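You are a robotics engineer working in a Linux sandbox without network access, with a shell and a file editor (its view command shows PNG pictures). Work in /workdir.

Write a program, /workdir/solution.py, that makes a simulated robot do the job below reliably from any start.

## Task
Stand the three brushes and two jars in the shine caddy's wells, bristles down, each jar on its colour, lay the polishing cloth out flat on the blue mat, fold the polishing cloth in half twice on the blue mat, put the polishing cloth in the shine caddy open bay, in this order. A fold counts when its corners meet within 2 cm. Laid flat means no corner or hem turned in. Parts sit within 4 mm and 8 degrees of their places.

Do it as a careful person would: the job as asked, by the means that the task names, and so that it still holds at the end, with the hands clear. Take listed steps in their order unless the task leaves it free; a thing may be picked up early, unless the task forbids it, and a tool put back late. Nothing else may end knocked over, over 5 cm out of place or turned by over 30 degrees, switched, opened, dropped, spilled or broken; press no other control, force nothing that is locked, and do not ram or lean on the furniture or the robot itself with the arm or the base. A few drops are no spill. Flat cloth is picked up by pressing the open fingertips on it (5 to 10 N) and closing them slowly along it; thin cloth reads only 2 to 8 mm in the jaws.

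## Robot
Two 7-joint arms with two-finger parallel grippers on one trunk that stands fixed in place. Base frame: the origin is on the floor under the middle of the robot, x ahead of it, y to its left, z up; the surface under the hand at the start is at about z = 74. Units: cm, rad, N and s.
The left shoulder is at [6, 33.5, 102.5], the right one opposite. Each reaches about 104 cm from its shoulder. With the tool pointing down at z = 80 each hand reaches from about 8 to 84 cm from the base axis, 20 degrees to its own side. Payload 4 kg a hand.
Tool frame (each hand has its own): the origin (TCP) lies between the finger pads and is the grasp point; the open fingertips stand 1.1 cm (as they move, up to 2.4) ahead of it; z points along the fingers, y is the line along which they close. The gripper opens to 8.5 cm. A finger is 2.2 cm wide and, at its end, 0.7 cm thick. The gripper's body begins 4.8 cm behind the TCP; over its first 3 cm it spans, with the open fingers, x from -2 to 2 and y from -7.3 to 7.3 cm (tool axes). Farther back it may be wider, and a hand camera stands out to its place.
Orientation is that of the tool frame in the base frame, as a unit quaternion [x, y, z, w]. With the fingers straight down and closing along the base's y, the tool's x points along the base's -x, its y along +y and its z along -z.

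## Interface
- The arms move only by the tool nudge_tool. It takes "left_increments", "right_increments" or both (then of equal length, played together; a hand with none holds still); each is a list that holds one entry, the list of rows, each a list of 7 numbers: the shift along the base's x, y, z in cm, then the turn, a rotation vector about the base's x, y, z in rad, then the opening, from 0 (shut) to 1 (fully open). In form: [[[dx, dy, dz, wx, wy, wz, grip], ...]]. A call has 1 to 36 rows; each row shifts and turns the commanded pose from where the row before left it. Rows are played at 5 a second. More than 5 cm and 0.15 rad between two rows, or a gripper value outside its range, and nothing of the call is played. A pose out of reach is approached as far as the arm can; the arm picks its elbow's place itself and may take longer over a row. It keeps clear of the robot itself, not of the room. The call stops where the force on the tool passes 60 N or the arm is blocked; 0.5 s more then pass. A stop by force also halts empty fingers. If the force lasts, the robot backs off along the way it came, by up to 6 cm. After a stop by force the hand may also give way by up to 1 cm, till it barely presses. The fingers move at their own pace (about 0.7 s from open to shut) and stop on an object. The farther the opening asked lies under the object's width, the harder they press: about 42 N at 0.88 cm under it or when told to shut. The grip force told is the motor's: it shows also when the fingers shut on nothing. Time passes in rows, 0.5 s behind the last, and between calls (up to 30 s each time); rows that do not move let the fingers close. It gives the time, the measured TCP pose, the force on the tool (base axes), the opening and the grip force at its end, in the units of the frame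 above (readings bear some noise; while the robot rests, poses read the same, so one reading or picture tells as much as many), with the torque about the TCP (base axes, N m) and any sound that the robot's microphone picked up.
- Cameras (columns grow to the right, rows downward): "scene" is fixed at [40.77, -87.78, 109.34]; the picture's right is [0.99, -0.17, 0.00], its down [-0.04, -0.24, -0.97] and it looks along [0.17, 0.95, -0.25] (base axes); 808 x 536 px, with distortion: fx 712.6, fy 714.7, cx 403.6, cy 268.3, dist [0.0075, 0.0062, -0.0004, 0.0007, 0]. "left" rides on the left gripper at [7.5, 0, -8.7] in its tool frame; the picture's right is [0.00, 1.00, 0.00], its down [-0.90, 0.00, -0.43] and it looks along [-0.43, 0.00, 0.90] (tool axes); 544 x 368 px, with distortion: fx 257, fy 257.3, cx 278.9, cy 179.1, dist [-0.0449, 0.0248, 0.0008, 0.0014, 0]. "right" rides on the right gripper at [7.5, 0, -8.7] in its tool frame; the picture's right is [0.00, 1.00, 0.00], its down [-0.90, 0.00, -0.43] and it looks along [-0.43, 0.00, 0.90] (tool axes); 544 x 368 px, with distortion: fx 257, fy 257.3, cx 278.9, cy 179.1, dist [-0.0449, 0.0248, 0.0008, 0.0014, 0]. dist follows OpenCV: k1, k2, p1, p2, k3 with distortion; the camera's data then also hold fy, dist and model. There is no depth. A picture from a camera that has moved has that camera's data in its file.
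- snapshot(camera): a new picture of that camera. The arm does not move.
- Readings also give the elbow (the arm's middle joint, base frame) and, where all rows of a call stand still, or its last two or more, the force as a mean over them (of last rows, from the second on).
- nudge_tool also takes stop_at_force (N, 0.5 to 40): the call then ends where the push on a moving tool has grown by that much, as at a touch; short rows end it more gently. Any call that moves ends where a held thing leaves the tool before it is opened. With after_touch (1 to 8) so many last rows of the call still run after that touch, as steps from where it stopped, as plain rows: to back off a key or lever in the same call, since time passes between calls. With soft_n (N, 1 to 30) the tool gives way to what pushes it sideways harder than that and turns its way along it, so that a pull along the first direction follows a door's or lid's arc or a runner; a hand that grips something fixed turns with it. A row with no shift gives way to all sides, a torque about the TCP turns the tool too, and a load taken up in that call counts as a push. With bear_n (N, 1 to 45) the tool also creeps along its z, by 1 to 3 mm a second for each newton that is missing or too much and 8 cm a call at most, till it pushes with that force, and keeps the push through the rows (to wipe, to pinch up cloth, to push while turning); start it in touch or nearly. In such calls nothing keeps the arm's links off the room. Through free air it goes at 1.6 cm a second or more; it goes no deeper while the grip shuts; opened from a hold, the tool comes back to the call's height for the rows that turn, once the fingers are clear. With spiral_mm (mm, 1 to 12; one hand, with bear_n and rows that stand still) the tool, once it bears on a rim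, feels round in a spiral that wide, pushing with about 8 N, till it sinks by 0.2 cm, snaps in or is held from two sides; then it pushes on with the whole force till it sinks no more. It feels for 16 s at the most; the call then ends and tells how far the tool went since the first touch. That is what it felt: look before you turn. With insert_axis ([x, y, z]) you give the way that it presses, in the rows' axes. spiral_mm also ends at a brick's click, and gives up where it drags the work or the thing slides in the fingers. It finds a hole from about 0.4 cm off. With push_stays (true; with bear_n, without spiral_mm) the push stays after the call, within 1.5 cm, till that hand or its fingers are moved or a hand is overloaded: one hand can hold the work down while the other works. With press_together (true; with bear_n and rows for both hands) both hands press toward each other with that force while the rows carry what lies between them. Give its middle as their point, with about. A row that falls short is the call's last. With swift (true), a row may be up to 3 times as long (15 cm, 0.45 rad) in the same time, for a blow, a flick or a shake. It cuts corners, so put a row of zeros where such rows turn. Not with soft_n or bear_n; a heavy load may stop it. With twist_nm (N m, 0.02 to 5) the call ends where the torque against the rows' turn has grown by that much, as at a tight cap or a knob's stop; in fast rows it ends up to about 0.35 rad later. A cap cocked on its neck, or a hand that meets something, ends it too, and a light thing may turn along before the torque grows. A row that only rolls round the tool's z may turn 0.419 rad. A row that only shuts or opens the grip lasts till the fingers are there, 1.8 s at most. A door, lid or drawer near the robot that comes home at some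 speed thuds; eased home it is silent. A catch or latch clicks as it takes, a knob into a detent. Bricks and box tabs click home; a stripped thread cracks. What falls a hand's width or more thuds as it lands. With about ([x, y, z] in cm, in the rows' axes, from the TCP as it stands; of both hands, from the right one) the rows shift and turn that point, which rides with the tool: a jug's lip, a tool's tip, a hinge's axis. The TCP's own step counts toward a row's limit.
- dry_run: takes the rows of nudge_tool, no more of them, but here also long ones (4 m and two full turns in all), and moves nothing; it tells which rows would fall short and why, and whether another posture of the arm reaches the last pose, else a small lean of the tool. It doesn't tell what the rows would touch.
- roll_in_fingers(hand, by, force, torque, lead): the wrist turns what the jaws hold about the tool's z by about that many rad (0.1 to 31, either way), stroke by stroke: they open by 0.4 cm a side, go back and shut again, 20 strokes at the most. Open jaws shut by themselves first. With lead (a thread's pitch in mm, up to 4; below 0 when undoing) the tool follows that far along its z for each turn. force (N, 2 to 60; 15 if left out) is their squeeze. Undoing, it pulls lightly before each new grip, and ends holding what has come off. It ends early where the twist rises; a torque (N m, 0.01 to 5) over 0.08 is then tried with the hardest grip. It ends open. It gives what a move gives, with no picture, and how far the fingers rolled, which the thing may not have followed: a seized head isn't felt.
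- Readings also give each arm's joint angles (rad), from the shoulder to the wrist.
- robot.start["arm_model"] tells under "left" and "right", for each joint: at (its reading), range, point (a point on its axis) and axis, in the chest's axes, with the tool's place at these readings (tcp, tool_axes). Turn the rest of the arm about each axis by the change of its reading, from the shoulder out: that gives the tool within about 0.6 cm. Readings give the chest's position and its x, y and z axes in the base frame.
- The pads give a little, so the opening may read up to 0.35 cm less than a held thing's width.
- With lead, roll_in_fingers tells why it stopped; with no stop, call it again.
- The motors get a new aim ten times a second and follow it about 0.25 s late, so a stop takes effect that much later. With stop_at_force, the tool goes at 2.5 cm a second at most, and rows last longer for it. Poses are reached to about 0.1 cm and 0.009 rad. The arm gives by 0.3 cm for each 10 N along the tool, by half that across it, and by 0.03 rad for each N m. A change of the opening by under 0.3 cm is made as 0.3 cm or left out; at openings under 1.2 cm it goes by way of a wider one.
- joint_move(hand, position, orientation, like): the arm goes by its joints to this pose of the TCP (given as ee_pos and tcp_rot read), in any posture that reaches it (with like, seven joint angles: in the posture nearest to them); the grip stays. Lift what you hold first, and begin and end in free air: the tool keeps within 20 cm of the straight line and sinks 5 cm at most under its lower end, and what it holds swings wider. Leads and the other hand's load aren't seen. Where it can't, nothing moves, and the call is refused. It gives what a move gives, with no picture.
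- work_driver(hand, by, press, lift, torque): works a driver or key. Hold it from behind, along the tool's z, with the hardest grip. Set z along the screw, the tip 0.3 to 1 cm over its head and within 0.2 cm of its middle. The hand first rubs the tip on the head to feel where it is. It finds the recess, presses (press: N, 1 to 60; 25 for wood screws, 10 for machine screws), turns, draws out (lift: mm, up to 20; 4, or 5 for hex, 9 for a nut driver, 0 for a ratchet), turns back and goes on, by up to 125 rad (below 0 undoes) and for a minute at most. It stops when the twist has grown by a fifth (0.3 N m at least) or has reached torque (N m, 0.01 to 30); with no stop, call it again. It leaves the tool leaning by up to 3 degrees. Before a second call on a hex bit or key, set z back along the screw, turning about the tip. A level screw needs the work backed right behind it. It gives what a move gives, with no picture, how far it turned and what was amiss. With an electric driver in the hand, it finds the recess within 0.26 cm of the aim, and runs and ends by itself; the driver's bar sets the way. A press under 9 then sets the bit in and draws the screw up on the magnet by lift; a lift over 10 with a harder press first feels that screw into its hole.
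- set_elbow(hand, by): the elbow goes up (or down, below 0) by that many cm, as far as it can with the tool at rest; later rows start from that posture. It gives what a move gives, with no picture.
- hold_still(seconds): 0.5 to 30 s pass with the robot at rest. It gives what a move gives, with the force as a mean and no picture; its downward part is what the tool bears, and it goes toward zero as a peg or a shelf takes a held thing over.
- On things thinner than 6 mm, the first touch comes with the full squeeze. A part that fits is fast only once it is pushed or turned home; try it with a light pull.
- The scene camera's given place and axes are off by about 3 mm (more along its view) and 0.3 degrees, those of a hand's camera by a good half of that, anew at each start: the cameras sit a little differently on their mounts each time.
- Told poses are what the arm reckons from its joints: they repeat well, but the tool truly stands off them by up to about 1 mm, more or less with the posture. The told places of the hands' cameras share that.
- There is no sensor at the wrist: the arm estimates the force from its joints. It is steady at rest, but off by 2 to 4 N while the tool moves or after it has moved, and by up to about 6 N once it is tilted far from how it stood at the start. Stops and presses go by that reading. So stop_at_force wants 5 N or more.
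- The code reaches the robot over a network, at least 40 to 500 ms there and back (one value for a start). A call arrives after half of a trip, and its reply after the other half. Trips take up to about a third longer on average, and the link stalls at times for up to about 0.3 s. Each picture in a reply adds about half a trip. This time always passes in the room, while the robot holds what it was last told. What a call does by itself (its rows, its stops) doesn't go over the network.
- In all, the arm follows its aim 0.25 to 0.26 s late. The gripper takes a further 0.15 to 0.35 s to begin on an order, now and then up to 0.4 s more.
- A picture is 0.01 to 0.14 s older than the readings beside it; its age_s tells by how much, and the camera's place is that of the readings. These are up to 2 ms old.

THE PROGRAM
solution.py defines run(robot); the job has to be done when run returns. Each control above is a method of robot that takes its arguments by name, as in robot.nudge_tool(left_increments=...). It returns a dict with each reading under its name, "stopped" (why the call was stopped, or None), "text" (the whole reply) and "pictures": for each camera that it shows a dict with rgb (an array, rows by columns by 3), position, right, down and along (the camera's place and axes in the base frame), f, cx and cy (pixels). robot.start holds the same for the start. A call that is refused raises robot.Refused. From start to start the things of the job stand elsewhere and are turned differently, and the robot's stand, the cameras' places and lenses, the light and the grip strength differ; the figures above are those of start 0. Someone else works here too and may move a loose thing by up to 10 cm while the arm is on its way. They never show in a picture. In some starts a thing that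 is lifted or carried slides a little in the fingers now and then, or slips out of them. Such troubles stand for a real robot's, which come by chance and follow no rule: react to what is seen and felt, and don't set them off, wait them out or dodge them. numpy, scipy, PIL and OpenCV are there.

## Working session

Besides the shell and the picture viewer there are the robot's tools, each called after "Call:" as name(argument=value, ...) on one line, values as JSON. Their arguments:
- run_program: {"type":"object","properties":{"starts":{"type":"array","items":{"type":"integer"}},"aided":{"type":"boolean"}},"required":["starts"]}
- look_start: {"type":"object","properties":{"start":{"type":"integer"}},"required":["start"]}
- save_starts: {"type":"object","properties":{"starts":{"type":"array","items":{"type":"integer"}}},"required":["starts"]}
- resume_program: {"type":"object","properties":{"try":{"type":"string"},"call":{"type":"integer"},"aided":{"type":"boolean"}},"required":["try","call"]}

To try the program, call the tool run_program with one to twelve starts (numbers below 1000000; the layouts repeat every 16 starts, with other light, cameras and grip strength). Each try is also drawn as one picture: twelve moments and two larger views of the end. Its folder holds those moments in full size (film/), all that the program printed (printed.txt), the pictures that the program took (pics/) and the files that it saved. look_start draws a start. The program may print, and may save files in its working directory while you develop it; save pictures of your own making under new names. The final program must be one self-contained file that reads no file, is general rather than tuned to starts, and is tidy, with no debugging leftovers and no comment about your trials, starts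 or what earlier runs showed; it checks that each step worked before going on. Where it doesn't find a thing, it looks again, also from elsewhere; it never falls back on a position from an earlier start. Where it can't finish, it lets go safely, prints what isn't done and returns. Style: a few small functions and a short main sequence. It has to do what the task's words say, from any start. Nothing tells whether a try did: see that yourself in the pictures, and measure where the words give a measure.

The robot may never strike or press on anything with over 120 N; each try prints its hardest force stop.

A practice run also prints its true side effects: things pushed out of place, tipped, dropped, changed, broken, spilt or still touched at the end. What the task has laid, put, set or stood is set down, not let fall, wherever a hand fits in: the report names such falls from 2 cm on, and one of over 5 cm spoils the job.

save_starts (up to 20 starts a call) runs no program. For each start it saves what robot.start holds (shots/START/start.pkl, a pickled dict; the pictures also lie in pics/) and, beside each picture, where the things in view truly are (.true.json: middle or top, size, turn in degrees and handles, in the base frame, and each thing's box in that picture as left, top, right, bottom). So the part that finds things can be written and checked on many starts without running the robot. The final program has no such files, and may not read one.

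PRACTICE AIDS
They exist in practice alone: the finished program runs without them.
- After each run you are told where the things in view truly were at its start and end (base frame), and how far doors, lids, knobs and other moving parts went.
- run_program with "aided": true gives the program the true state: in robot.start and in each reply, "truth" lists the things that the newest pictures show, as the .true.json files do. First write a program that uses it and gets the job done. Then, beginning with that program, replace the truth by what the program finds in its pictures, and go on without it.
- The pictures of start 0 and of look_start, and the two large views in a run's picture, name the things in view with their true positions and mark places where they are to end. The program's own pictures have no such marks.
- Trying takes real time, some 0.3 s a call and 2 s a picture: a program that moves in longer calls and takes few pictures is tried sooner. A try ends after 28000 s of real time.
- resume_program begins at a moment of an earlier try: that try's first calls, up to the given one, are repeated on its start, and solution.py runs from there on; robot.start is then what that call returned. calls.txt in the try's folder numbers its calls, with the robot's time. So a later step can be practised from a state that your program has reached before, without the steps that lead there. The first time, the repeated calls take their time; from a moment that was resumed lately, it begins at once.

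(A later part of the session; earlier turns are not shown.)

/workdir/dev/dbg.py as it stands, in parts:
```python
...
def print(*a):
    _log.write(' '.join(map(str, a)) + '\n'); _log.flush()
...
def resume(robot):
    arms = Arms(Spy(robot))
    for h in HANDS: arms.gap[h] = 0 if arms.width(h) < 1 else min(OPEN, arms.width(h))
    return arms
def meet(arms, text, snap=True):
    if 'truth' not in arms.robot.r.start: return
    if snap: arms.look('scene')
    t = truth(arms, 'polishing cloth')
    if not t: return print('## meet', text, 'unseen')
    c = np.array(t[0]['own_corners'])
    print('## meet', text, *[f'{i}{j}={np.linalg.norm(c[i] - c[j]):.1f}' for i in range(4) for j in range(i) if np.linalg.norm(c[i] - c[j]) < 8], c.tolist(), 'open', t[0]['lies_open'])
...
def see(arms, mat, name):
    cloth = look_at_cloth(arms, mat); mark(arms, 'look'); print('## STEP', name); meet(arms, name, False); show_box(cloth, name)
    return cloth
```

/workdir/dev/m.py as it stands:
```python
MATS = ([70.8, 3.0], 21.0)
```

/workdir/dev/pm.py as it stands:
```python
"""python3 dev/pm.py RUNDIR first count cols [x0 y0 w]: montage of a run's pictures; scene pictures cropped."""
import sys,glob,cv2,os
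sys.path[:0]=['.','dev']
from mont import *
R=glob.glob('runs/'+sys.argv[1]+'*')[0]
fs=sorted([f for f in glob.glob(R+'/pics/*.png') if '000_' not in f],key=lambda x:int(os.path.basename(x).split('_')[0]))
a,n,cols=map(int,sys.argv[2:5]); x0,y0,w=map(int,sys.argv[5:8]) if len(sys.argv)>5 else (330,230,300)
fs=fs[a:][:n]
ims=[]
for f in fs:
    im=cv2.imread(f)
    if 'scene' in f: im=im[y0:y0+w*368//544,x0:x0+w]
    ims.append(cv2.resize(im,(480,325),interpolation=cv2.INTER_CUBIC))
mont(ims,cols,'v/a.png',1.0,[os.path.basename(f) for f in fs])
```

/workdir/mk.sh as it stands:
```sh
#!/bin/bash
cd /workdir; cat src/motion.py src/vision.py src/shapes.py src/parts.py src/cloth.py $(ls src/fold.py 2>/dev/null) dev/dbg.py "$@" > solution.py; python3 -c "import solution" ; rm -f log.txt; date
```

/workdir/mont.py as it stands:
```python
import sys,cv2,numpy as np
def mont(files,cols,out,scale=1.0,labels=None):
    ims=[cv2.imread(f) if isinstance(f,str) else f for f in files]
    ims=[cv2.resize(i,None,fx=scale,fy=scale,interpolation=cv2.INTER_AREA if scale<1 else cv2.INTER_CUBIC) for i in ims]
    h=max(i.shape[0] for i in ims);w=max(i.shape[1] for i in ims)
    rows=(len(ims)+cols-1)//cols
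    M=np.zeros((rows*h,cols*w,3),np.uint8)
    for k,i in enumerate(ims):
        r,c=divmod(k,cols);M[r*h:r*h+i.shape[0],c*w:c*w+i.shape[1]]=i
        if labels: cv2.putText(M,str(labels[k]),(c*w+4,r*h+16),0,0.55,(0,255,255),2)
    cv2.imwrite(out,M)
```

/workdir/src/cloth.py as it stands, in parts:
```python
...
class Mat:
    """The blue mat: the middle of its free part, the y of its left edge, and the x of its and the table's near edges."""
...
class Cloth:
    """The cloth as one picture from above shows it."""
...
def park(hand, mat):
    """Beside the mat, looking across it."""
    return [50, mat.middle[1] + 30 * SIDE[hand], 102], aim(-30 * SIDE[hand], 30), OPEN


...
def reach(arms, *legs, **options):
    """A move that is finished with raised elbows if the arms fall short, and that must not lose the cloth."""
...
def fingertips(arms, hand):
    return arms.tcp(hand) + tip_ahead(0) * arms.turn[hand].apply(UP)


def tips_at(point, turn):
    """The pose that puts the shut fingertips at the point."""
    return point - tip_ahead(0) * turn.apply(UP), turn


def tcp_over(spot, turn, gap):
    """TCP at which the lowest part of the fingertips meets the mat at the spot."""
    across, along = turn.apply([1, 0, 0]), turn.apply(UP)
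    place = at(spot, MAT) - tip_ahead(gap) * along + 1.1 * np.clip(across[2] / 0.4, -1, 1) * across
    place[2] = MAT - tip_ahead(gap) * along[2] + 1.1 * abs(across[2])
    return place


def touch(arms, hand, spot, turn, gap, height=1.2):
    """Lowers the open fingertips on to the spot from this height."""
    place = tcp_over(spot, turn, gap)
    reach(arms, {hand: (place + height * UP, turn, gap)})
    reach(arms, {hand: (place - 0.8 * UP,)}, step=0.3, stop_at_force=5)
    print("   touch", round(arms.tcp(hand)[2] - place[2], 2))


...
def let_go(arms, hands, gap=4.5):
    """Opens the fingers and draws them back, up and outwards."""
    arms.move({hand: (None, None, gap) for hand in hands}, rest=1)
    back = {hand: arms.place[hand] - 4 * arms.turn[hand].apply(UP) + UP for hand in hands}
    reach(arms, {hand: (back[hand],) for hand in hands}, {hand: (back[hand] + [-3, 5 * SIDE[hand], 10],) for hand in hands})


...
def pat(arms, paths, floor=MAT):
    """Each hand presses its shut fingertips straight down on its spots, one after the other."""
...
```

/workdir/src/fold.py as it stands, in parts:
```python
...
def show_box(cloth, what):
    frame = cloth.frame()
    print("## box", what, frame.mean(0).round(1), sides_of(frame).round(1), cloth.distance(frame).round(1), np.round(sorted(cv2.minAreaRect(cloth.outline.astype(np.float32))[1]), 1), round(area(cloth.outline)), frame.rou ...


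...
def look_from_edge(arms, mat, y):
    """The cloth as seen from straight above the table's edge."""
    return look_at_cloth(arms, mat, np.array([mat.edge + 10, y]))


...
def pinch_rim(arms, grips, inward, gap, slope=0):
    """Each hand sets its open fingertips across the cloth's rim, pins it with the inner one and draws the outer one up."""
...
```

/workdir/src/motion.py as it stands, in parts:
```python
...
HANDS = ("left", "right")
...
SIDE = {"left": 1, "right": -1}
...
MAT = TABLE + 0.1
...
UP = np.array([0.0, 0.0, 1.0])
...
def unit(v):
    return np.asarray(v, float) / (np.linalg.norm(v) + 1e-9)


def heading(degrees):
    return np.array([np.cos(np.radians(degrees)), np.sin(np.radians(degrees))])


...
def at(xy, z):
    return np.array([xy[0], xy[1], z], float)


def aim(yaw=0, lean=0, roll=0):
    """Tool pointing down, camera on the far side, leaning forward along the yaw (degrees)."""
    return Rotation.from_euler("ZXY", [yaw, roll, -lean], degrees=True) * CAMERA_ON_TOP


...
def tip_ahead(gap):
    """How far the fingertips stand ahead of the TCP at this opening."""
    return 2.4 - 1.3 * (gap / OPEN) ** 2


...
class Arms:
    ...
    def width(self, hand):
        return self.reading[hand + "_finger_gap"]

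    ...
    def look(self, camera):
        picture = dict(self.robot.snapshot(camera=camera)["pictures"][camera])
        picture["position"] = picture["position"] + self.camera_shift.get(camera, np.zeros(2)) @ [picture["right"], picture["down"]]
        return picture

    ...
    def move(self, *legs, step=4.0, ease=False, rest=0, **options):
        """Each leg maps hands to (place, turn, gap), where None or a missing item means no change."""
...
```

View /workdir/v/a.png

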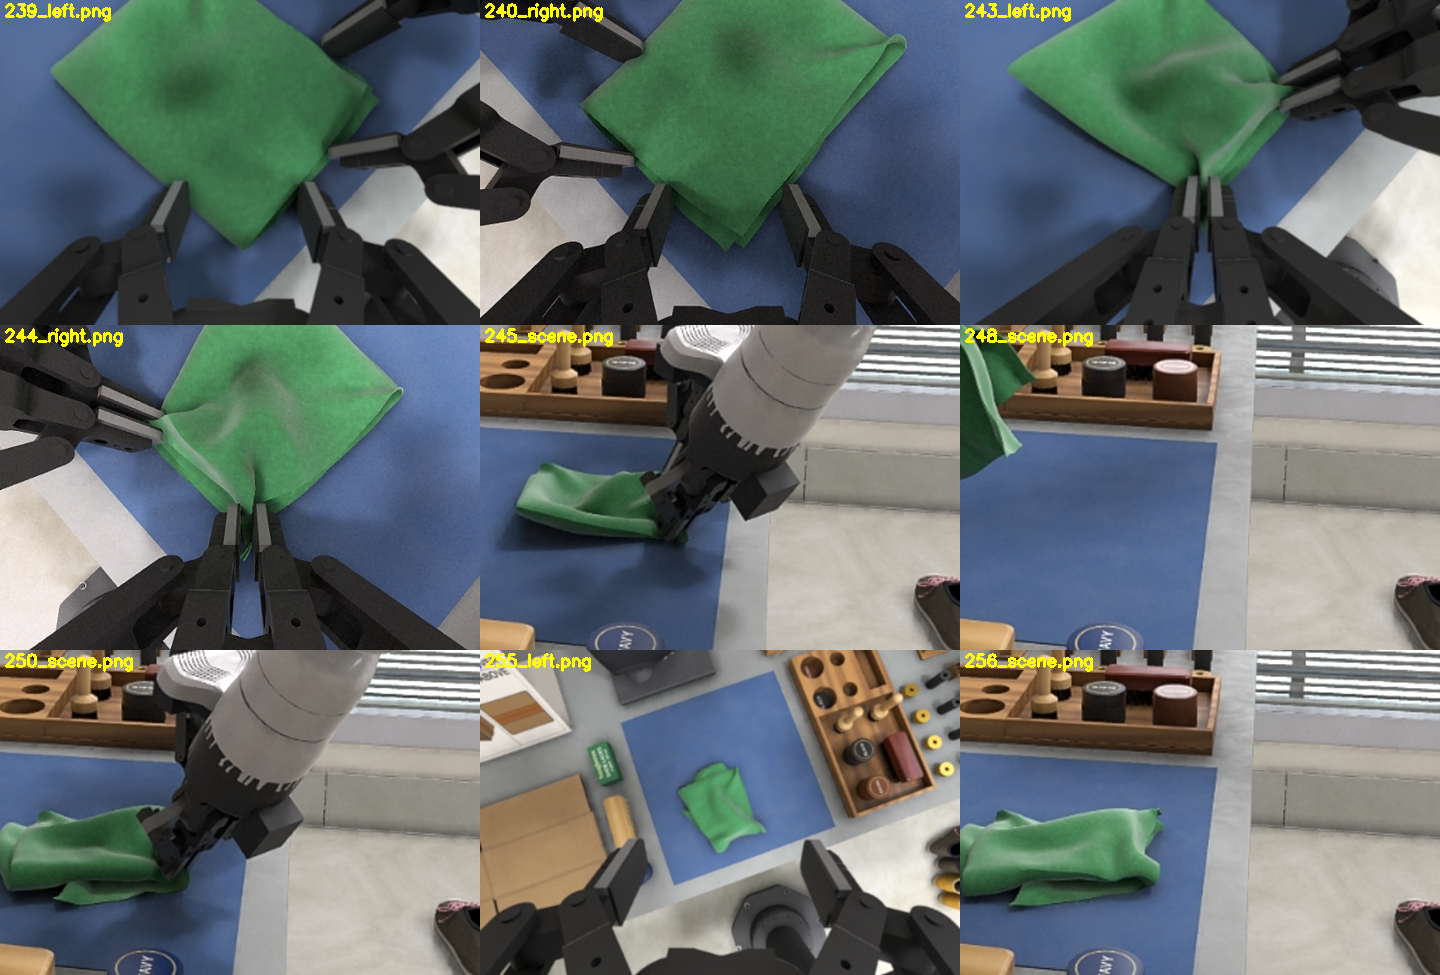

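```bash
cd /workdir && cat > dev/e45.py <<'E'

def run(robot):
    arms = resume(robot)
    mat = Mat([70.7, 3.2], 20.8, 52.8, 48.78)
    arms.camera_shift = {'left': np.array([0.08, 0.32]), 'right': np.array([0.02, 0])}
    cloth = Cloth(arms.look('left'), mat)
    frame = cloth.frame()
    reach(arms, {'left': park('left', mat)})
    hand, G = 'right', 7.6
    spot, turn = frame[2] + 2.3 * heading(45), aim(45, 0)
    reach(arms, {hand: (tcp_over(spot, turn, G) + 7 * UP, turn, G)})
    touch(arms, hand, spot, turn, G, 2)
    arms.look(hand)
    start = arms.place[hand]
    for gap in (5.5, 4.5, 3.5, 2.5, 1.5, 0):
        arms.move({hand: (start - 0.25 * UP - (tip_ahead(G) - tip_ahead(gap)) * 0.8 * UP, None, gap)}, rest=1)
        arms.look(hand)
        if gap in (3.5, 0): meet(arms, 'closing')
    print('## w', arms.width('left'), arms.width('right'))
    reach(arms, {hand: (arms.place[hand] + [1, 1, 5],)}, step=1)
    arms.look(hand)
    meet(arms, 'lifted')
E
./mk.sh dev/e45.py
```

```text
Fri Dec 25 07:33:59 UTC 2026
```

Call:
resume_program(try="088_start11", call=192, aided=true)

```text
start 11: the program ran to its end; ended at 366 s after 23 calls; force stops 0; side effects: polishing cloth is still touched; picture: runs/091_start11/film.png
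truly, at the start (base frame, cm): black cream jar middle [65.2, -23.6, 76.9], turned 0.0 degrees; brown cream jar middle [57.4, -23.6, 76.9], turned 0.0 degrees; dauber brush middle [71.8, -23.3, 78.7], turned -90.0 degrees; dauber brush middle [71.8, -31.3, 78.7], turned -90.0 degrees; shine brush middle [61.2, -31.3, 76.8], turned 0.0 degrees; polishing cloth middle [78.1, -6.7, 76.0], its own corners [[73.6, 1.4, 74.2], [69.3, -7.6, 74.5], [84.9, -9.7, 74.2], [84.1, 0.9, 74.3]], 24% lying open; blue mat top [70.8, 3.0, 74.1], turned -90.0 degrees; shine caddy open bay top [64.3, -27.3, 74.8], turned 0.0 degrees; navy cream jar middle [57.3, 26.3, 76.1], turned -90.0 degrees; thumb nut middle [55.8, -41.2, 74.7], turned -90.0 degrees; suede brush middle [68.3, 26.3, 76.0], turned -2.0 degrees; spacer middle [55.8, -46.8, 75.7], turned -90.0 degrees; thumb nut middle [62.0, -41.2, 74.7], turned -90.0 degrees; spacer middle [62.0, -46.8, 75.7], turned -90.0 degrees; sole brush middle [56.3, -56.5, 76.0], turned -88.0 degrees; thumb nut middle [68.2, -41.2, 74.7], turned -90.0 degrees
truly, at the end (base frame, cm): black cream jar middle [65.2, -23.6, 76.9], turned 0.0 degrees; brown cream jar middle [57.4, -23.6, 76.9], turned 0.0 degrees; dauber brush middle [71.8, -23.3, 78.7], turned -90.0 degrees; dauber brush middle [71.8, -31.3, 78.7], turned -90.0 degrees; shine brush middle [61.2, -31.3, 76.8], turned 0.0 degrees; polishing cloth middle [63.0, 1.8, 76.7], its own corners [[57.3, -3.1, 78.8], [56.5, -3.3, 79.8], [56.5, -3.9, 80.5], [57.2, -3.2, 80.6]], 20% lying open; blue mat top [70.8, 3.0, 74.1], turned -90.0 degrees; shine caddy open bay top [64.3, -27.3, 74.8], turned 0.0 degrees; navy cream jar middle [57.3, 26.3, 76.1], turned -90.0 degrees; brown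 carton right bottom flap middle [58.3, 40.5, 74.5], turned to -0.0 degrees (shut 90.0, open 0.0); brown carton back bottom flap middle [57.9, 44.0, 75.2], turned to 0.0 degrees (shut 90.0, open 0.0); shine caddy middle [71.0, -27.3, 75.4], turned 0.0 degrees; suede brush middle [68.3, 26.3, 76.0], turned -2.0 degrees; brown carton right wall middle [67.3, 40.5, 74.5], turned to 2.0 degrees (shut 90.0, open 0.0); brown carton back wall middle [67.3, 44.0, 75.2], turned to 178.0 degrees (shut 90.0, open 0.0); lace box middle [81.0, 26.3, 75.3], turned 2.0 degrees
truly, parts that move: brown carton right bottom flap turns from 90 (shut) to 0 (open) degrees: -0 at the start, -0 to -0 on the way, -0 at the end; brown carton back bottom flap turns from 90 (shut) to 0 (open) degrees: 0 at the start, 0 to 0 on the way, 0 at the end; brown carton right wall turns from 90 (shut) to 0 (open) degrees: 2 at the start, 2 to 2 on the way, 2 at the end; brown carton back wall turns from 90 (shut) to 0 (open) degrees: 178 at the start, 178 to 178 on the way, 178 at the end
```

```bash
cd /workdir; cut -c1-200 runs/091*/log.txt | grep -v snap; python3 dev/pm.py 091 -11 11 4 300 260 340
```

```text
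[2] t=345.6/3 l p=[49.99, 33.22, 102.06] a=[-30, 30, 0] f=[1.5, -1.1, 0.9] gap=8.52 e=[10, 34, 144] q=[-0.2, 0.1, 0.1, 2.0, -0.6, 0.7, 1.2]
[3] t=347.8/5 r p=[56.63, -3.63, 82.5] a=[45, 0, 0] f=[-1.3, -2.0, 0.0] gap=7.6 e=[37, -22, 129] q=[0.3, 0.9, -0.4, 1.2, 0.3, 1.1, 0.1]
[4] t=348.8/6 r p=[56.63, -3.6, 77.6] a=[45, 0, 0] f=[0.4, -1.5, -0.8] gap=7.6 e=[38, -22, 127] q=[0.4, 1.0, -0.3, 1.3, 0.3, 0.9, 0.0]
[5] t=351.3/10 STOP r p=[56.66, -3.62, 75.58] a=[45, 0, 0] f=[-1.5, -1.3, 0.8] gap=7.6 e=[39, -21, 126] q=[0.4, 1.0, -0.3, 1.3, 0.3, 0.9, 0.0]
   touch 0.12
[7] t=352.8/15 r p=[56.8, -3.67, 76.1] a=[45, 0, 0] f=[-0.4, -2.6, 4.6] gap=5.56 e=[39, -21, 126] q=[0.4, 1.0, -0.3, 1.3, 0.3, 0.9, 0.0]
[9] t=353.8/18 r p=[56.74, -3.61, 76.32] a=[45, 0, 0] f=[-0.8, -2.7, 7.7] gap=4.32 e=[39, -21, 126] q=[0.4, 1.0, -0.3, 1.3, 0.3, 0.9, 0.0]
[11] t=355.3/23 r p=[56.71, -3.56, 76.44] a=[45, 0, 0] f=[-1.5, -2.2, 7.4] gap=3.36 e=[39, -21, 126] q=[0.4, 1.0, -0.3, 1.3, 0.3, 0.9, 0.0]
## meet closing 10=1.5 20=2.5 21=1.0 30=2.1 31=1.0 32=1.1 [[56.4, -4.4, 74.2], [55.9, -4.6, 75.6], [55.5, -4.6, 76.5], [56.6, -4.4, 76.3]] open 0.25
[14] t=356.8/30 r p=[56.74, -3.54, 76.52] a=[45, 0, 0] f=[-1.6, -1.9, 7.0] gap=2.36 e=[39, -21, 126] q=[0.4, 1.0, -0.3, 1.3, 0.3, 0.9, 0.0]
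[16] t=358.2/34 r p=[56.86, -3.63, 76.56] a=[45, 0, 0] f=[-0.7, -1.5, 6.2] gap=1.4 e=[39, -21, 126] q=[0.4, 1.0, -0.3, 1.3, 0.3, 0.9, 0.0]
[18] t=364.1/52 r p=[56.84, -3.61, 76.56] a=[45, 0, 0] f=[0.1, -2.3, 5.5] gap=0.6 e=[39, -21, 126] q=[0.4, 1.0, -0.3, 1.3, 0.3, 0.9, 0.0]
## meet closing 10=1.1 20=2.0 21=1.1 30=1.7 31=1.1 32=1.1 [[56.4, -4.2, 74.3], [55.7, -4.3, 75.2], [55.7, -5.0, 76.0], [56.4, -4.2, 76.0]] open 0.22
## w 8.52 0.6
[21] t=365.9/61 r p=[57.62, -2.55, 81.15] a=[45, 0, 0] f=[0.5, -1.3, -0.9] gap=0.56 e=[38, -21, 127] q=[0.4, 0.9, -0.3, 1.2, 0.3, 1.1, 0.1]
## meet lifted 10=1.2 20=2.0 21=0.9 30=1.8 31=1.1 32=1.0 [[57.2, -3.1, 78.8], [56.5, -3.3, 79.8], [56.5, -3.9, 80.5], [57.2, -3.2, 80.6]] open 0.2
```

View /workdir/v/a.png

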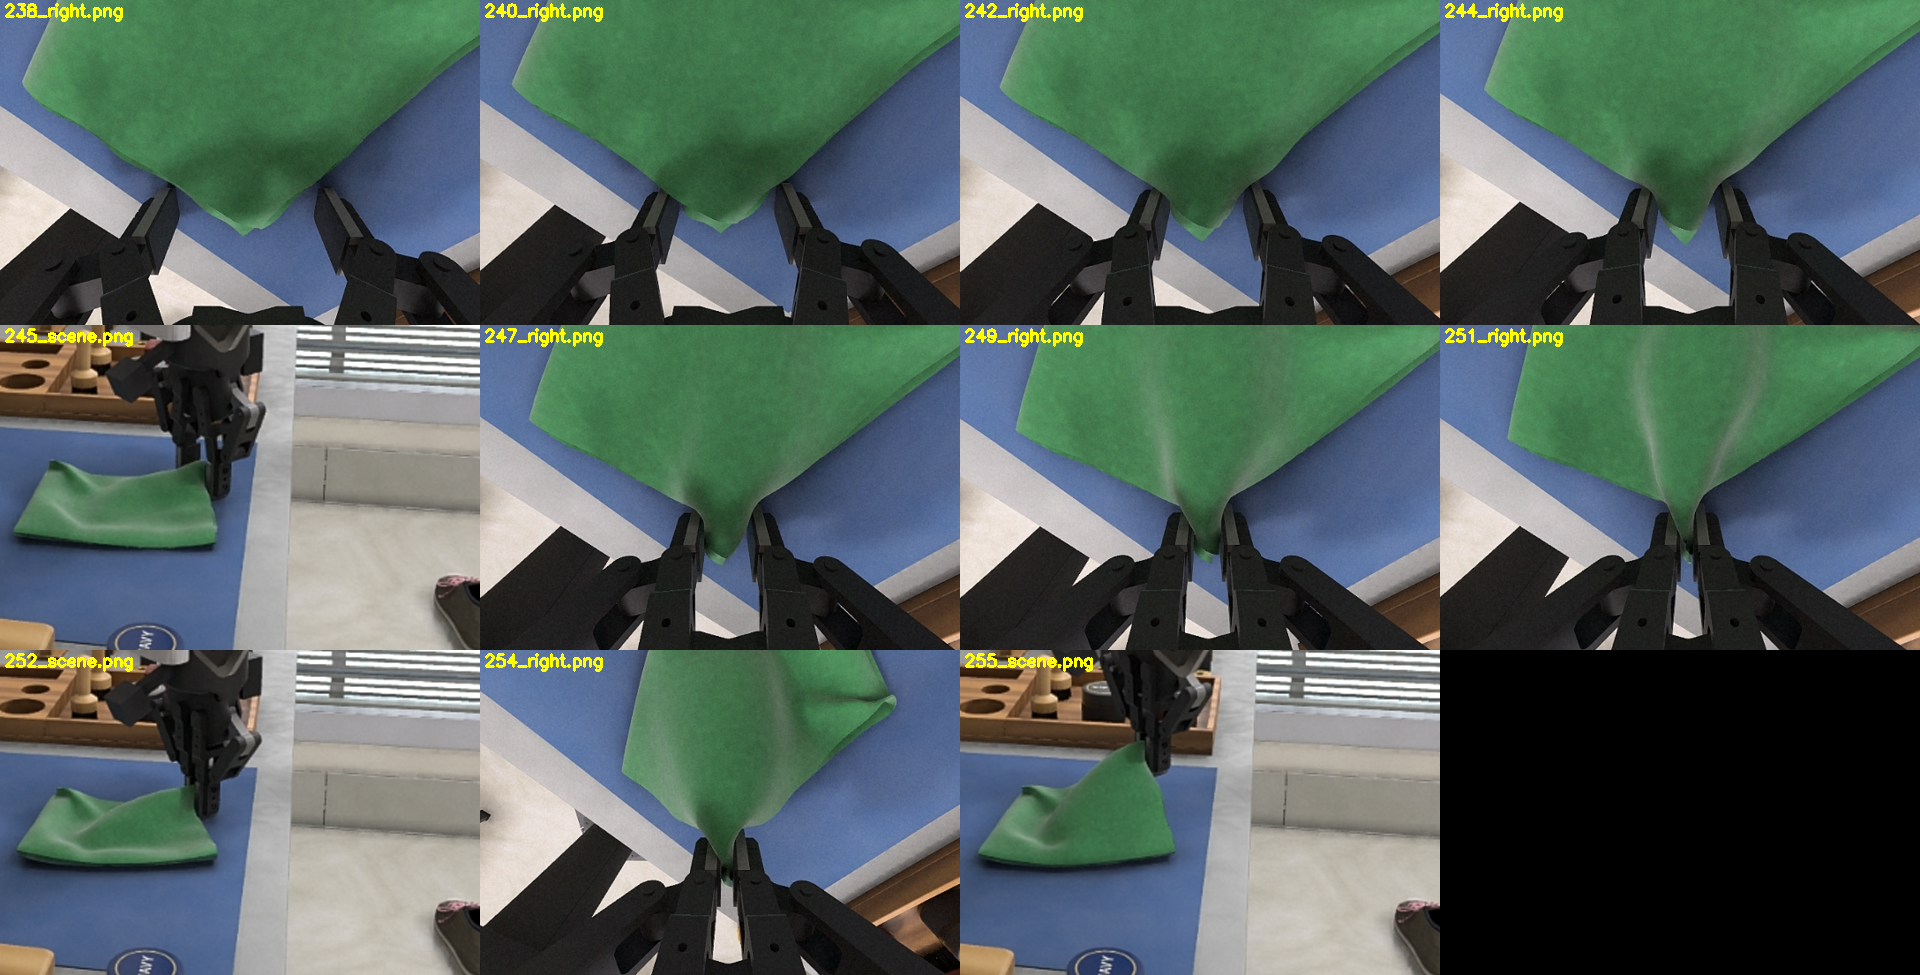

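```bash
cd /workdir && cat > dev/e46.py <<'E'

def run(robot):
    arms = resume(robot)
    mat = Mat([70.7, 3.2], 20.8, 52.8, 48.78)
    arms.camera_shift = {'left': np.array([0.08, 0.32]), 'right': np.array([0.02, 0])}
    cloth = Cloth(arms.look('left'), mat)
    frame = cloth.frame()
    spot = frame[1] + 4.0 * unit(frame[0] - frame[1]) - [0, 0.9]
    pinch_rim(arms, {"left": (spot, aim(0, 5))}, heading(-90), 3.2)
    meet(arms, 'pinched')
    start = arms.place['left'] - 0.7 * UP
    reach(arms, {'left': (start,)}, {'left': (start + [-3.8, 5.5, 0],)}, step=0.6)
    meet(arms, 'half')
    reach(arms, {'left': (start + [-7.6, 11, 0],)}, step=0.6)
    meet(arms, 'dragged')
    let_go(arms, ['left'], 2.6)
    cloth = look_from_edge(arms, mat, 12)
    meet(arms, 'end'); show_box(cloth, 'end')
E
./mk.sh dev/e46.py
```

```text
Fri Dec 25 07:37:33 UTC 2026
```

Call:
resume_program(try="088_start11", call=192, aided=true)

```text
start 11: the program crashed; ended at 353 s after 8 calls; force stops 0; side effects: none; picture: runs/092_start11/film.png
truly, at the start (base frame, cm): black cream jar middle [65.2, -23.6, 76.9], turned 0.0 degrees; brown cream jar middle [57.4, -23.6, 76.9], turned 0.0 degrees; dauber brush middle [71.8, -23.3, 78.7], turned -90.0 degrees; dauber brush middle [71.8, -31.3, 78.7], turned -90.0 degrees; shine brush middle [61.2, -31.3, 76.8], turned 0.0 degrees; polishing cloth middle [78.1, -6.7, 76.0], its own corners [[73.6, 1.4, 74.2], [69.3, -7.6, 74.5], [84.9, -9.7, 74.2], [84.1, 0.9, 74.3]], 24% lying open; blue mat top [70.8, 3.0, 74.1], turned -90.0 degrees; shine caddy open bay top [64.3, -27.3, 74.8], turned 0.0 degrees; navy cream jar middle [57.3, 26.3, 76.1], turned -90.0 degrees; thumb nut middle [55.8, -41.2, 74.7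], turned -90.0 degrees; suede brush middle [68.3, 26.3, 76.0], turned -2.0 degrees; spacer middle [55.8, -46.8, 75.7], turned -90.0 degrees; thumb nut middle [62.0, -41.2, 74.7], turned -90.0 degrees; spacer middle [62.0, -46.8, 75.7], turned -90.0 degrees; sole brush middle [56.3, -56.5, 76.0], turned -88.0 degrees; thumb nut middle [68.2, -41.2, 74.7], turned -90.0 degrees
truly, at the end (base frame, cm): black cream jar middle [65.2, -23.6, 76.9], turned 0.0 degrees; brown cream jar middle [57.4, -23.6, 76.9], turned 0.0 degrees; dauber brush middle [71.8, -23.3, 78.7], turned -90.0 degrees; dauber brush middle [71.8, -31.3, 78.7], turned -90.0 degrees; shine brush middle [61.2, -31.3, 76.8], turned 0.0 degrees; polishing cloth middle [62.9, 1.6, 74.6], its own corners [[56.4, -5.1, 74.2], [55.9, -5.5, 74.3], [55.2, -4.8, 74.7], [56.2, -4.6, 75.0]], 26% lying open; blue mat top [70.8, 3.0, 74.1], turned -90.0 degrees; shine caddy open bay top [64.3, -27.3, 74.8], turned 0.0 degrees; navy cream jar middle [57.3, 26.3, 76.1], turned -90.0 degrees; suede brush middle [68.3, 26.3, 76.0], turned -2.0 degrees; lace box middle [81.0, 26.3, 75.3], turned 2.0 degrees; thumb nut middle [55.8, -41.2, 74.7], turned -90.0 degrees; thumb nut middle [62.0, -41.2, 74.7], turned -90.0 degrees; spacer middle [55.8, -46.8, 75.7], turned -90.0 degrees; spacer middle [62.0, -46.8, 75.7], turned -90.0 degrees; thumb nut middle [68.2, -41.2, 74.7], turned -90.0 degrees
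truly, parts that move: brown carton right bottom flap turns from 90 (shut) to 0 (open) degrees: -0 at the start, -0 to -0 on the way, -0 at the end; brown carton right wall turns from 90 (shut) to 0 (open) degrees: 2 at the start, 2 to 2 on the way, 2 at the end
Traceback (most recent call last):
  File "solution.py", line 1405, in run
    pinch_rim(arms, {"left": (spot, aim(0, 5))}, heading(-90), 3.2)
    ~~~~~~~~~^^^^^^^^^^^^^^^^^^^^^^^^^^^^^^^^^^^^^^^^^^^^^^^^^^^^^^
  File "solution.py", line 1275, in pinch_rim
    reach(arms, {hand: (arms.place[hand] + 1.5 * UP,) for hand in grips})
    ~~~~~^^^^^^^^^^^^^^^^^^^^^^^^^^^^^^^^^^^^^^^^^^^^^^^^^^^^^^^^^^^^^^^^
  File "solution.py", line 787, in reach
    raise Failed("the cloth slipped out of the fingers")
<run_path>.Failed: the cloth slipped out of the fingers
```

```bash
cd /workdir; grep -E '^##|!!|touch' runs/092*/log.txt | cut -c1-260; python3 dev/pm.py 092 -6 6 3 300 260 340
```

```text
   touch 0.49
## meet touch 10=0.6 20=1.5 21=1.1 30=0.9 31=1.0 32=1.3 [[56.4, -5.1, 74.2], [55.9, -5.4, 74.3], [55.1, -4.8, 74.8], [56.4, -4.8, 75.0]] open 0.26
## w [0.12]
```

View /workdir/v/a.png

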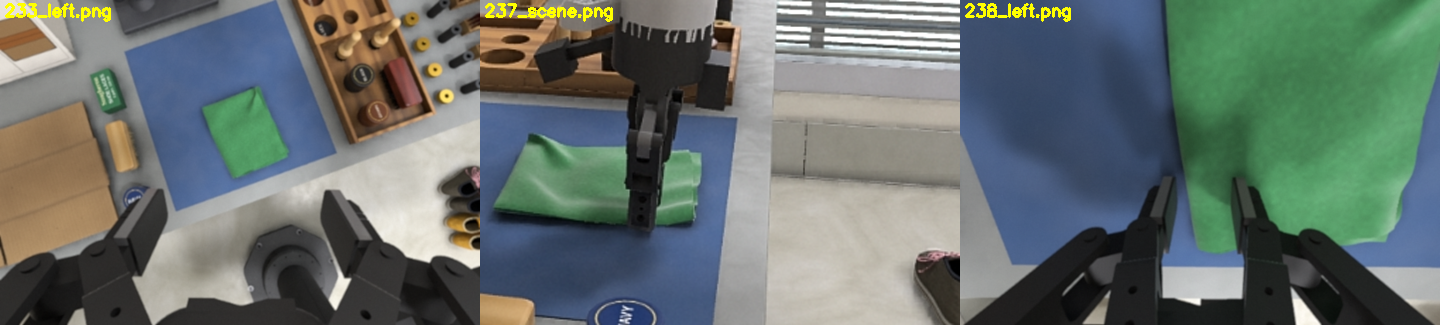

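```bash
cd /workdir && sed -i 's/aim(0, 5))}, heading(-90), 3.2)/aim(0, 0, -9))}, heading(-90), 3.4, 0.156)/; s/- \[0, 0.9\]/- [0, 1.0]/' dev/e46.py && ./mk.sh dev/e46.py
```

```text
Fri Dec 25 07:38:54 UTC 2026
```

Call:
resume_program(try="088_start11", call=192, aided=true)

```text
start 11: the program ran to its end; ended at 366 s after 19 calls; force stops 0; side effects: none; picture: runs/093_start11/film.png
truly, at the start (base frame, cm): black cream jar middle [65.2, -23.6, 76.9], turned 0.0 degrees; brown cream jar middle [57.4, -23.6, 76.9], turned 0.0 degrees; dauber brush middle [71.8, -23.3, 78.7], turned -90.0 degrees; dauber brush middle [71.8, -31.3, 78.7], turned -90.0 degrees; shine brush middle [61.2, -31.3, 76.8], turned 0.0 degrees; polishing cloth middle [78.1, -6.7, 76.0], its own corners [[73.6, 1.4, 74.2], [69.3, -7.6, 74.5], [84.9, -9.7, 74.2], [84.1, 0.9, 74.3]], 24% lying open; blue mat top [70.8, 3.0, 74.1], turned -90.0 degrees; shine caddy open bay top [64.3, -27.3, 74.8], turned 0.0 degrees; navy cream jar middle [57.3, 26.3, 76.1], turned -90.0 degrees; thumb nut middle [55.8, -41.2, 74.7], turned -90.0 degrees; suede brush middle [68.3, 26.3, 76.0], turned -2.0 degrees; spacer middle [55.8, -46.8, 75.7], turned -90.0 degrees; thumb nut middle [62.0, -41.2, 74.7], turned -90.0 degrees; spacer middle [62.0, -46.8, 75.7], turned -90.0 degrees; sole brush middle [56.3, -56.5, 76.0], turned -88.0 degrees; thumb nut middle [68.2, -41.2, 74.7], turned -90.0 degrees
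truly, at the end (base frame, cm): black cream jar middle [65.2, -23.6, 76.9], turned 0.0 degrees; brown cream jar middle [57.4, -23.6, 76.9], turned 0.0 degrees; dauber brush middle [71.8, -23.3, 78.7], turned -90.0 degrees; dauber brush middle [71.8, -31.3, 78.7], turned -90.0 degrees; shine brush middle [61.2, -31.3, 76.8], turned 0.0 degrees; polishing cloth middle [54.7, 11.3, 74.5], its own corners [[48.4, 4.4, 74.1], [48.0, 4.1, 74.1], [46.1, 6.2, 73.5], [46.9, 6.3, 74.6]], 27% lying open; blue mat top [70.8, 3.0, 74.1], turned -90.0 degrees; shine caddy open bay top [64.3, -27.3, 74.8], turned 0.0 degrees; thumb nut middle [55.8, -41.2, 74.7], turned -90.0 degrees; thumb nut middle [62.0, -41.2, 74.7], turned -90.0 degrees; spacer middle [55.8, -46.8, 75.7], turned -90.0 degrees; spacer middle [62.0, -46.8, 75.7], turned -90.0 degrees; thumb nut middle [68.2, -41.2, 74.7], turned -90.0 degrees; shine caddy middle [71.0, -27.3, 75.4], turned 0.0 degrees; navy cream jar middle [57.3, 26.3, 76.1], turned -90.0 degrees; spacer middle [68.2, -46.8, 75.7], turned -90.0 degrees
truly, parts that move: brown carton right bottom flap turns from 90 (shut) to 0 (open) degrees: -0 at the start, -0 to -0 on the way, -0 at the end; brown carton right wall turns from 90 (shut) to 0 (open) degrees: 2 at the start, 2 to 2 on the way, 2 at the end
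```

```bash
cd /workdir; grep -E '^##|!!|touch' runs/093*/log.txt | cut -c1-260; python3 dev/pm.py 093 -6 6 3 300 260 340
```

```text
   touch 0.47
## meet touch 10=0.6 20=1.5 21=1.1 30=0.9 31=1.0 32=1.3 [[56.4, -5.1, 74.2], [55.9, -5.4, 74.3], [55.1, -4.8, 74.8], [56.4, -4.8, 75.0]] open 0.26
## w [0.6]
## meet pinched 10=0.6 20=1.9 21=1.8 30=1.5 31=1.6 32=1.1 [[56.2, -5.7, 74.2], [55.8, -6.1, 74.3], [54.5, -4.9, 74.2], [55.3, -4.7, 74.9]] open 0.24
## meet half 10=0.5 20=3.1 21=3.0 30=2.7 31=2.7 32=1.2 [[52.5, -1.1, 74.2], [52.1, -1.4, 74.3], [50.0, 0.8, 74.1], [50.9, 1.0, 74.9]] open 0.26
## meet dragged 10=0.5 20=3.0 21=2.9 30=2.5 31=2.6 32=1.4 [[48.3, 4.6, 74.1], [47.9, 4.3, 74.1], [46.0, 6.4, 73.6], [46.9, 6.6, 74.6]] open 0.26
## meet end 10=0.5 20=3.0 21=2.9 30=2.5 31=2.5 32=1.4 [[48.4, 4.4, 74.1], [48.0, 4.1, 74.1], [46.1, 6.2, 73.5], [46.9, 6.3, 74.6]] open 0.27
## box end [54.8 11.3] [16.1 13.3 18.5 12.9] [0.2 0.5 2.  0.5] [13.5 18.1] 220 [[62.4, 18.2], [46.4, 17.3], [45.9, 4.0], [64.3, 5.5]]
```

View /workdir/v/a.png

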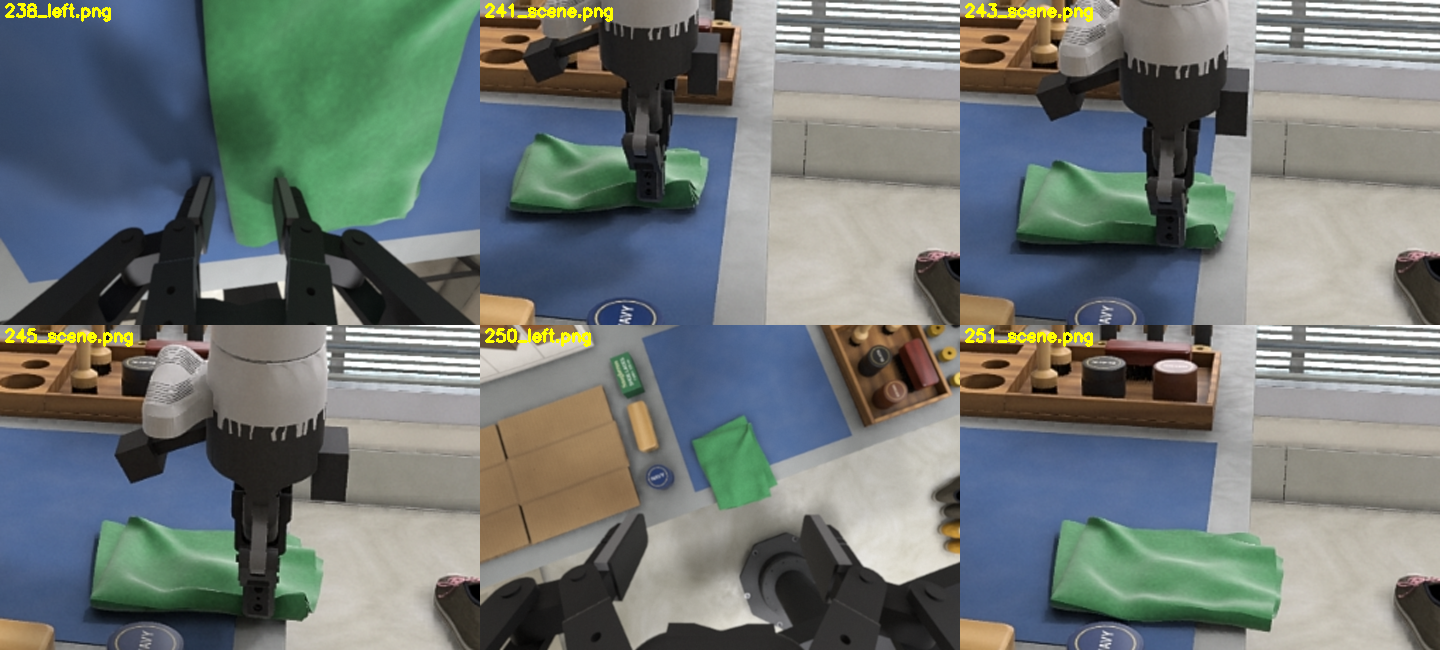

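```bash
cd /workdir && cat > dev/e47.py <<'E'

def run(robot):
    arms = resume(robot)
    mat = Mat([70.7, 3.2], 20.8, 52.8, 48.78)
    arms.camera_shift = {'left': np.array([0.08, 0.32]), 'right': np.array([0.02, 0])}
    cloth = Cloth(arms.look('left'), mat)
    frame, rim = cloth.frame(), cloth.outline
    def hem(y): return np.array([rim[np.abs(rim[:, 1] - y) < 1.5, 0].min(), y])
    reach(arms, {'left': park('left', mat)})
    if MODE == 'hem':
        reach(arms, {'right': (at(frame[2], MAT + 15), aim(-30, 10), 4)})
        pinch_rim(arms, {'right': (hem(frame[2, 1] + 1.9) + [1.5, 0], aim(-90, 0, 7))}, heading(0), 4.2, 0.12)
    else:
        G = 8.4
        spot, turn = frame[2] + 2.9 * heading(45), aim(45, 0)
        reach(arms, {'right': (tcp_over(spot, turn, G) + 7 * UP, turn, G)})
        touch(arms, 'right', spot, turn, G, 2)
        start = arms.place['right']
        arms.move(*[{'right': (start - 0.25 * UP - (tip_ahead(G) - tip_ahead(gap)) * 0.8 * UP, None, gap)} for gap in (*np.arange(7.5, 1, -0.7), 0)], rest=1)
        print('## w', arms.width('right'))
        reach(arms, {'right': (arms.place['right'] + 1.5 * UP,)})
    arms.look('right')
    meet(arms, 'right')
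    pinch_rim(arms, {'left': (hem(frame[1, 1] - 1.7) + [1.2, 0], aim(-90, 48, 3))}, heading(0), 3.6, 0.05)
    meet(arms, 'left')
    tips = {hand: fingertips(arms, hand)[:2] - [0, 0.15 * SIDE[hand]] for hand in HANDS}
    turns = dict(arms.turn)
    def pose(ahead, height, tilt):
        return {hand: tips_at(at(tips[hand] + [ahead, 0], MAT + height), Rotation.from_euler('y', -tilt, degrees=True) * turns[hand]) for hand in HANDS}
    reach(arms, pose(0.5, 4, 5), pose(6, 13, 10), pose(14, 20, 15), step=2, rest=3)
    meet(arms, "hang")
    reach(arms, pose(14, 14, 15), pose(11, 12, 15), pose(4.5, 5.8, 20), pose(0, 1.5, 20), step=1.2, rest=1)
    meet(arms, "laid")
    let_go(arms, HANDS, 3)
    cloth = see(arms, mat, 'end')
    corner = cloth.frame()[2]
    pat(arms, {'right': [corner + d * heading(45) for d in (4, 2.7, 1.4)]})
    see(arms, mat, 'pat')
E
echo "MODE='hem'" > /tmp/m.py; ./mk.sh dev/e47.py /tmp/m.py
```

```text
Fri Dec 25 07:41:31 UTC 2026
```

Call:
resume_program(try="088_start11", call=192, aided=true)

```text
start 11: the program crashed; ended at 396 s after 35 calls; force stops 0; side effects: none; picture: runs/094_start11/film.png
truly, at the start (base frame, cm): black cream jar middle [65.2, -23.6, 76.9], turned 0.0 degrees; brown cream jar middle [57.4, -23.6, 76.9], turned 0.0 degrees; dauber brush middle [71.8, -23.3, 78.7], turned -90.0 degrees; dauber brush middle [71.8, -31.3, 78.7], turned -90.0 degrees; shine brush middle [61.2, -31.3, 76.8], turned 0.0 degrees; polishing cloth middle [78.1, -6.7, 76.0], its own corners [[73.6, 1.4, 74.2], [69.3, -7.6, 74.5], [84.9, -9.7, 74.2], [84.1, 0.9, 74.3]], 24% lying open; blue mat top [70.8, 3.0, 74.1], turned -90.0 degrees; shine caddy open bay top [64.3, -27.3, 74.8], turned 0.0 degrees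; navy cream jar middle [57.3, 26.3, 76.1], turned -90.0 degrees; thumb nut middle [55.8, -41.2, 74.7], turned -90.0 degrees; suede brush middle [68.3, 26.3, 76.0], turned -2.0 degrees; spacer middle [55.8, -46.8, 75.7], turned -90.0 degrees; thumb nut middle [62.0, -41.2, 74.7], turned -90.0 degrees; spacer middle [62.0, -46.8, 75.7], turned -90.0 degrees; sole brush middle [56.3, -56.5, 76.0], turned -88.0 degrees; thumb nut middle [68.2, -41.2, 74.7], turned -90.0 degrees
truly, at the end (base frame, cm): black cream jar middle [65.2, -23.6, 76.9], turned 0.0 degrees; brown cream jar middle [57.4, -23.6, 76.9], turned 0.0 degrees; dauber brush middle [71.8, -23.3, 78.7], turned -90.0 degrees; dauber brush middle [71.8, -31.3, 78.7], turned -90.0 degrees; shine brush middle [61.2, -31.3, 76.8], turned 0.0 degrees; polishing cloth middle [64.2, 3.5, 75.5], its own corners [[64.5, -0.2, 74.2], [63.4, -1.8, 74.2], [56.4, -3.6, 75.2], [56.7, -4.9, 74.7]], 25% lying open; blue mat top [70.8, 3.0, 74.1], turned -90.0 degrees; shine caddy open bay top [64.3, -27.3, 74.8], turned 0.0 degrees; shine caddy middle [71.0, -27.3, 75.4], turned 0.0 degrees; navy cream jar middle [57.3, 26.3, 76.1], turned -90.0 degrees; suede brush middle [68.3, 26.3, 76.0], turned -2.0 degrees; shiny stud middle [95.4, 4.8, 90.8], turned -90.0 degrees; thumb nut middle [55.8, -41.2, 74.7], turned -90.0 degrees; thumb nut middle [62.0, -41.2, 74.7], turned -90.0 degrees; lace box middle [81.0, 26.3, 75.3], turned 2.0 degrees; shiny stud middle [95.3, -17.0, 76.7], turned -90.0 degrees
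truly, parts that move: brown carton right bottom flap turns from 90 (shut) to 0 (open) degrees: -0 at the start, -0 to -0 on the way, -0 at the end; brown carton back bottom flap turns from 90 (shut) to 0 (open) degrees: 0 at the start, 0 to 0 on the way, 0 at the end; brown carton right wall turns from 90 (shut) to 0 (open) degrees: 2 at the start, 2 to 2 on the way, 2 at the end; brown carton back wall turns from 90 (shut) to 0 (open) degrees: 178 at the start, 178 to 178 on the way, 178 at the end; brown carton right top flap turns from 90 (shut) to 0 (open) degrees: -0 at the start, -0 to -0 on the way, -0 at the end; brown carton back top flap turns from 90 (shut) to 0 (open) degrees: 0 at the start, 0 to 0 on the way, 0 at the end
Traceback (most recent call last):
  File "solution.py", line 1433, in run
    pat(arms, {'right': [corner + d * heading(45) for d in (4, 2.7, 1.4)]})
    ~~~^^^^^^^^^^^^^^^^^^^^^^^^^^^^^^^^^^^^^^^^^^^^^^^^^^^^^^^^^^^^^^^^^^^^
  File "solution.py", line 917, in pat
    reach(arms, over(0, 8))
    ~~~~~^^^^^^^^^^^^^^^^^^
  File "solution.py", line 785, in reach
    raise Failed("the hands cannot get there")
<run_path>.Failed: the hands cannot get there
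```

```bash
cd /workdir && echo "MODE='diag'" > /tmp/m.py; ./mk.sh dev/e47.py /tmp/m.py
```

```text
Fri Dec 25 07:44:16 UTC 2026
```

Call:
resume_program(try="088_start11", call=192, aided=true)

```text
start 11: the program crashed; ended at 398 s after 32 calls; force stops 0; side effects: none; picture: runs/095_start11/film.png
truly, at the start (base frame, cm): black cream jar middle [65.2, -23.6, 76.9], turned 0.0 degrees; brown cream jar middle [57.4, -23.6, 76.9], turned 0.0 degrees; dauber brush middle [71.8, -23.3, 78.7], turned -90.0 degrees; dauber brush middle [71.8, -31.3, 78.7], turned -90.0 degrees; shine brush middle [61.2, -31.3, 76.8], turned 0.0 degrees; polishing cloth middle [78.1, -6.7, 76.0], its own corners [[73.6, 1.4, 74.2], [69.3, -7.6, 74.5], [84.9, -9.7, 74.2], [84.1, 0.9, 74.3]], 24% lying open; blue mat top [70.8, 3.0, 74.1], turned -90.0 degrees; shine caddy open bay top [64.3, -27.3, 74.8], turned 0.0 degrees; navy cream jar middle [57.3, 26.3, 76.1], turned -90.0 degrees; thumb nut middle [55.8, -41.2, 74.7], turned -90.0 degrees; suede brush middle [68.3, 26.3, 76.0], turned -2.0 degrees; spacer middle [55.8, -46.8, 75.7], turned -90.0 degrees; thumb nut middle [62.0, -41.2, 74.7], turned -90.0 degrees; spacer middle [62.0, -46.8, 75.7], turned -90.0 degrees; sole brush middle [56.3, -56.5, 76.0], turned -88.0 degrees; thumb nut middle [68.2, -41.2, 74.7], turned -90.0 degrees
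truly, at the end (base frame, cm): black cream jar middle [65.2, -23.6, 76.9], turned 0.0 degrees; brown cream jar middle [57.4, -23.6, 76.9], turned 0.0 degrees; dauber brush middle [71.8, -23.3, 78.7], turned -90.0 degrees; dauber brush middle [71.8, -31.3, 78.7], turned -90.0 degrees; shine brush middle [61.2, -31.3, 76.8], turned 0.0 degrees; polishing cloth middle [62.8, 0.4, 75.4], its own corners [[55.2, -2.4, 74.2], [54.2, -1.6, 75.4], [53.3, -2.0, 75.7], [54.1, -2.4, 76.0]], 21% lying open; blue mat top [70.8, 3.0, 74.1], turned -90.0 degrees; shine caddy open bay top [64.3, -27.3, 74.8], turned 0.0 degrees; navy cream jar middle [57.3, 26.3, 76.1], turned -90.0 degrees; shine caddy middle [71.0, -27.3, 75.4], turned 0.0 degrees; suede brush middle [68.3, 26.3, 76.0], turned -2.0 degrees; lace box middle [81.0, 26.3, 75.3], turned 2.0 degrees; shiny stud middle [95.4, 4.8, 90.8], turned -90.0 degrees; thumb nut middle [55.8, -41.2, 74.7], turned -90.0 degrees; thumb nut middle [62.0, -41.2, 74.7], turned -90.0 degrees; thumb nut middle [68.2, -41.2, 74.7], turned -90.0 degrees
truly, parts that move: brown carton right bottom flap turns from 90 (shut) to 0 (open) degrees: -0 at the start, -0 to -0 on the way, -0 at the end; brown carton back bottom flap turns from 90 (shut) to 0 (open) degrees: 0 at the start, 0 to 0 on the way, 0 at the end; brown carton right wall turns from 90 (shut) to 0 (open) degrees: 2 at the start, 2 to 2 on the way, 2 at the end; brown carton back wall turns from 90 (shut) to 0 (open) degrees: 178 at the start, 178 to 178 on the way, 178 at the end; brown carton back top flap turns from 90 (shut) to 0 (open) degrees: 0 at the start, 0 to 0 on the way, 0 at the end
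Traceback (most recent call last):
  File "solution.py", line 1433, in run
    pat(arms, {'right': [corner + d * heading(45) for d in (4, 2.7, 1.4)]})
    ~~~^^^^^^^^^^^^^^^^^^^^^^^^^^^^^^^^^^^^^^^^^^^^^^^^^^^^^^^^^^^^^^^^^^^^
  File "solution.py", line 917, in pat
    reach(arms, over(0, 8))
    ~~~~~^^^^^^^^^^^^^^^^^^
  File "solution.py", line 785, in reach
    raise Failed("the hands cannot get there")
<run_path>.Failed: the hands cannot get there
```

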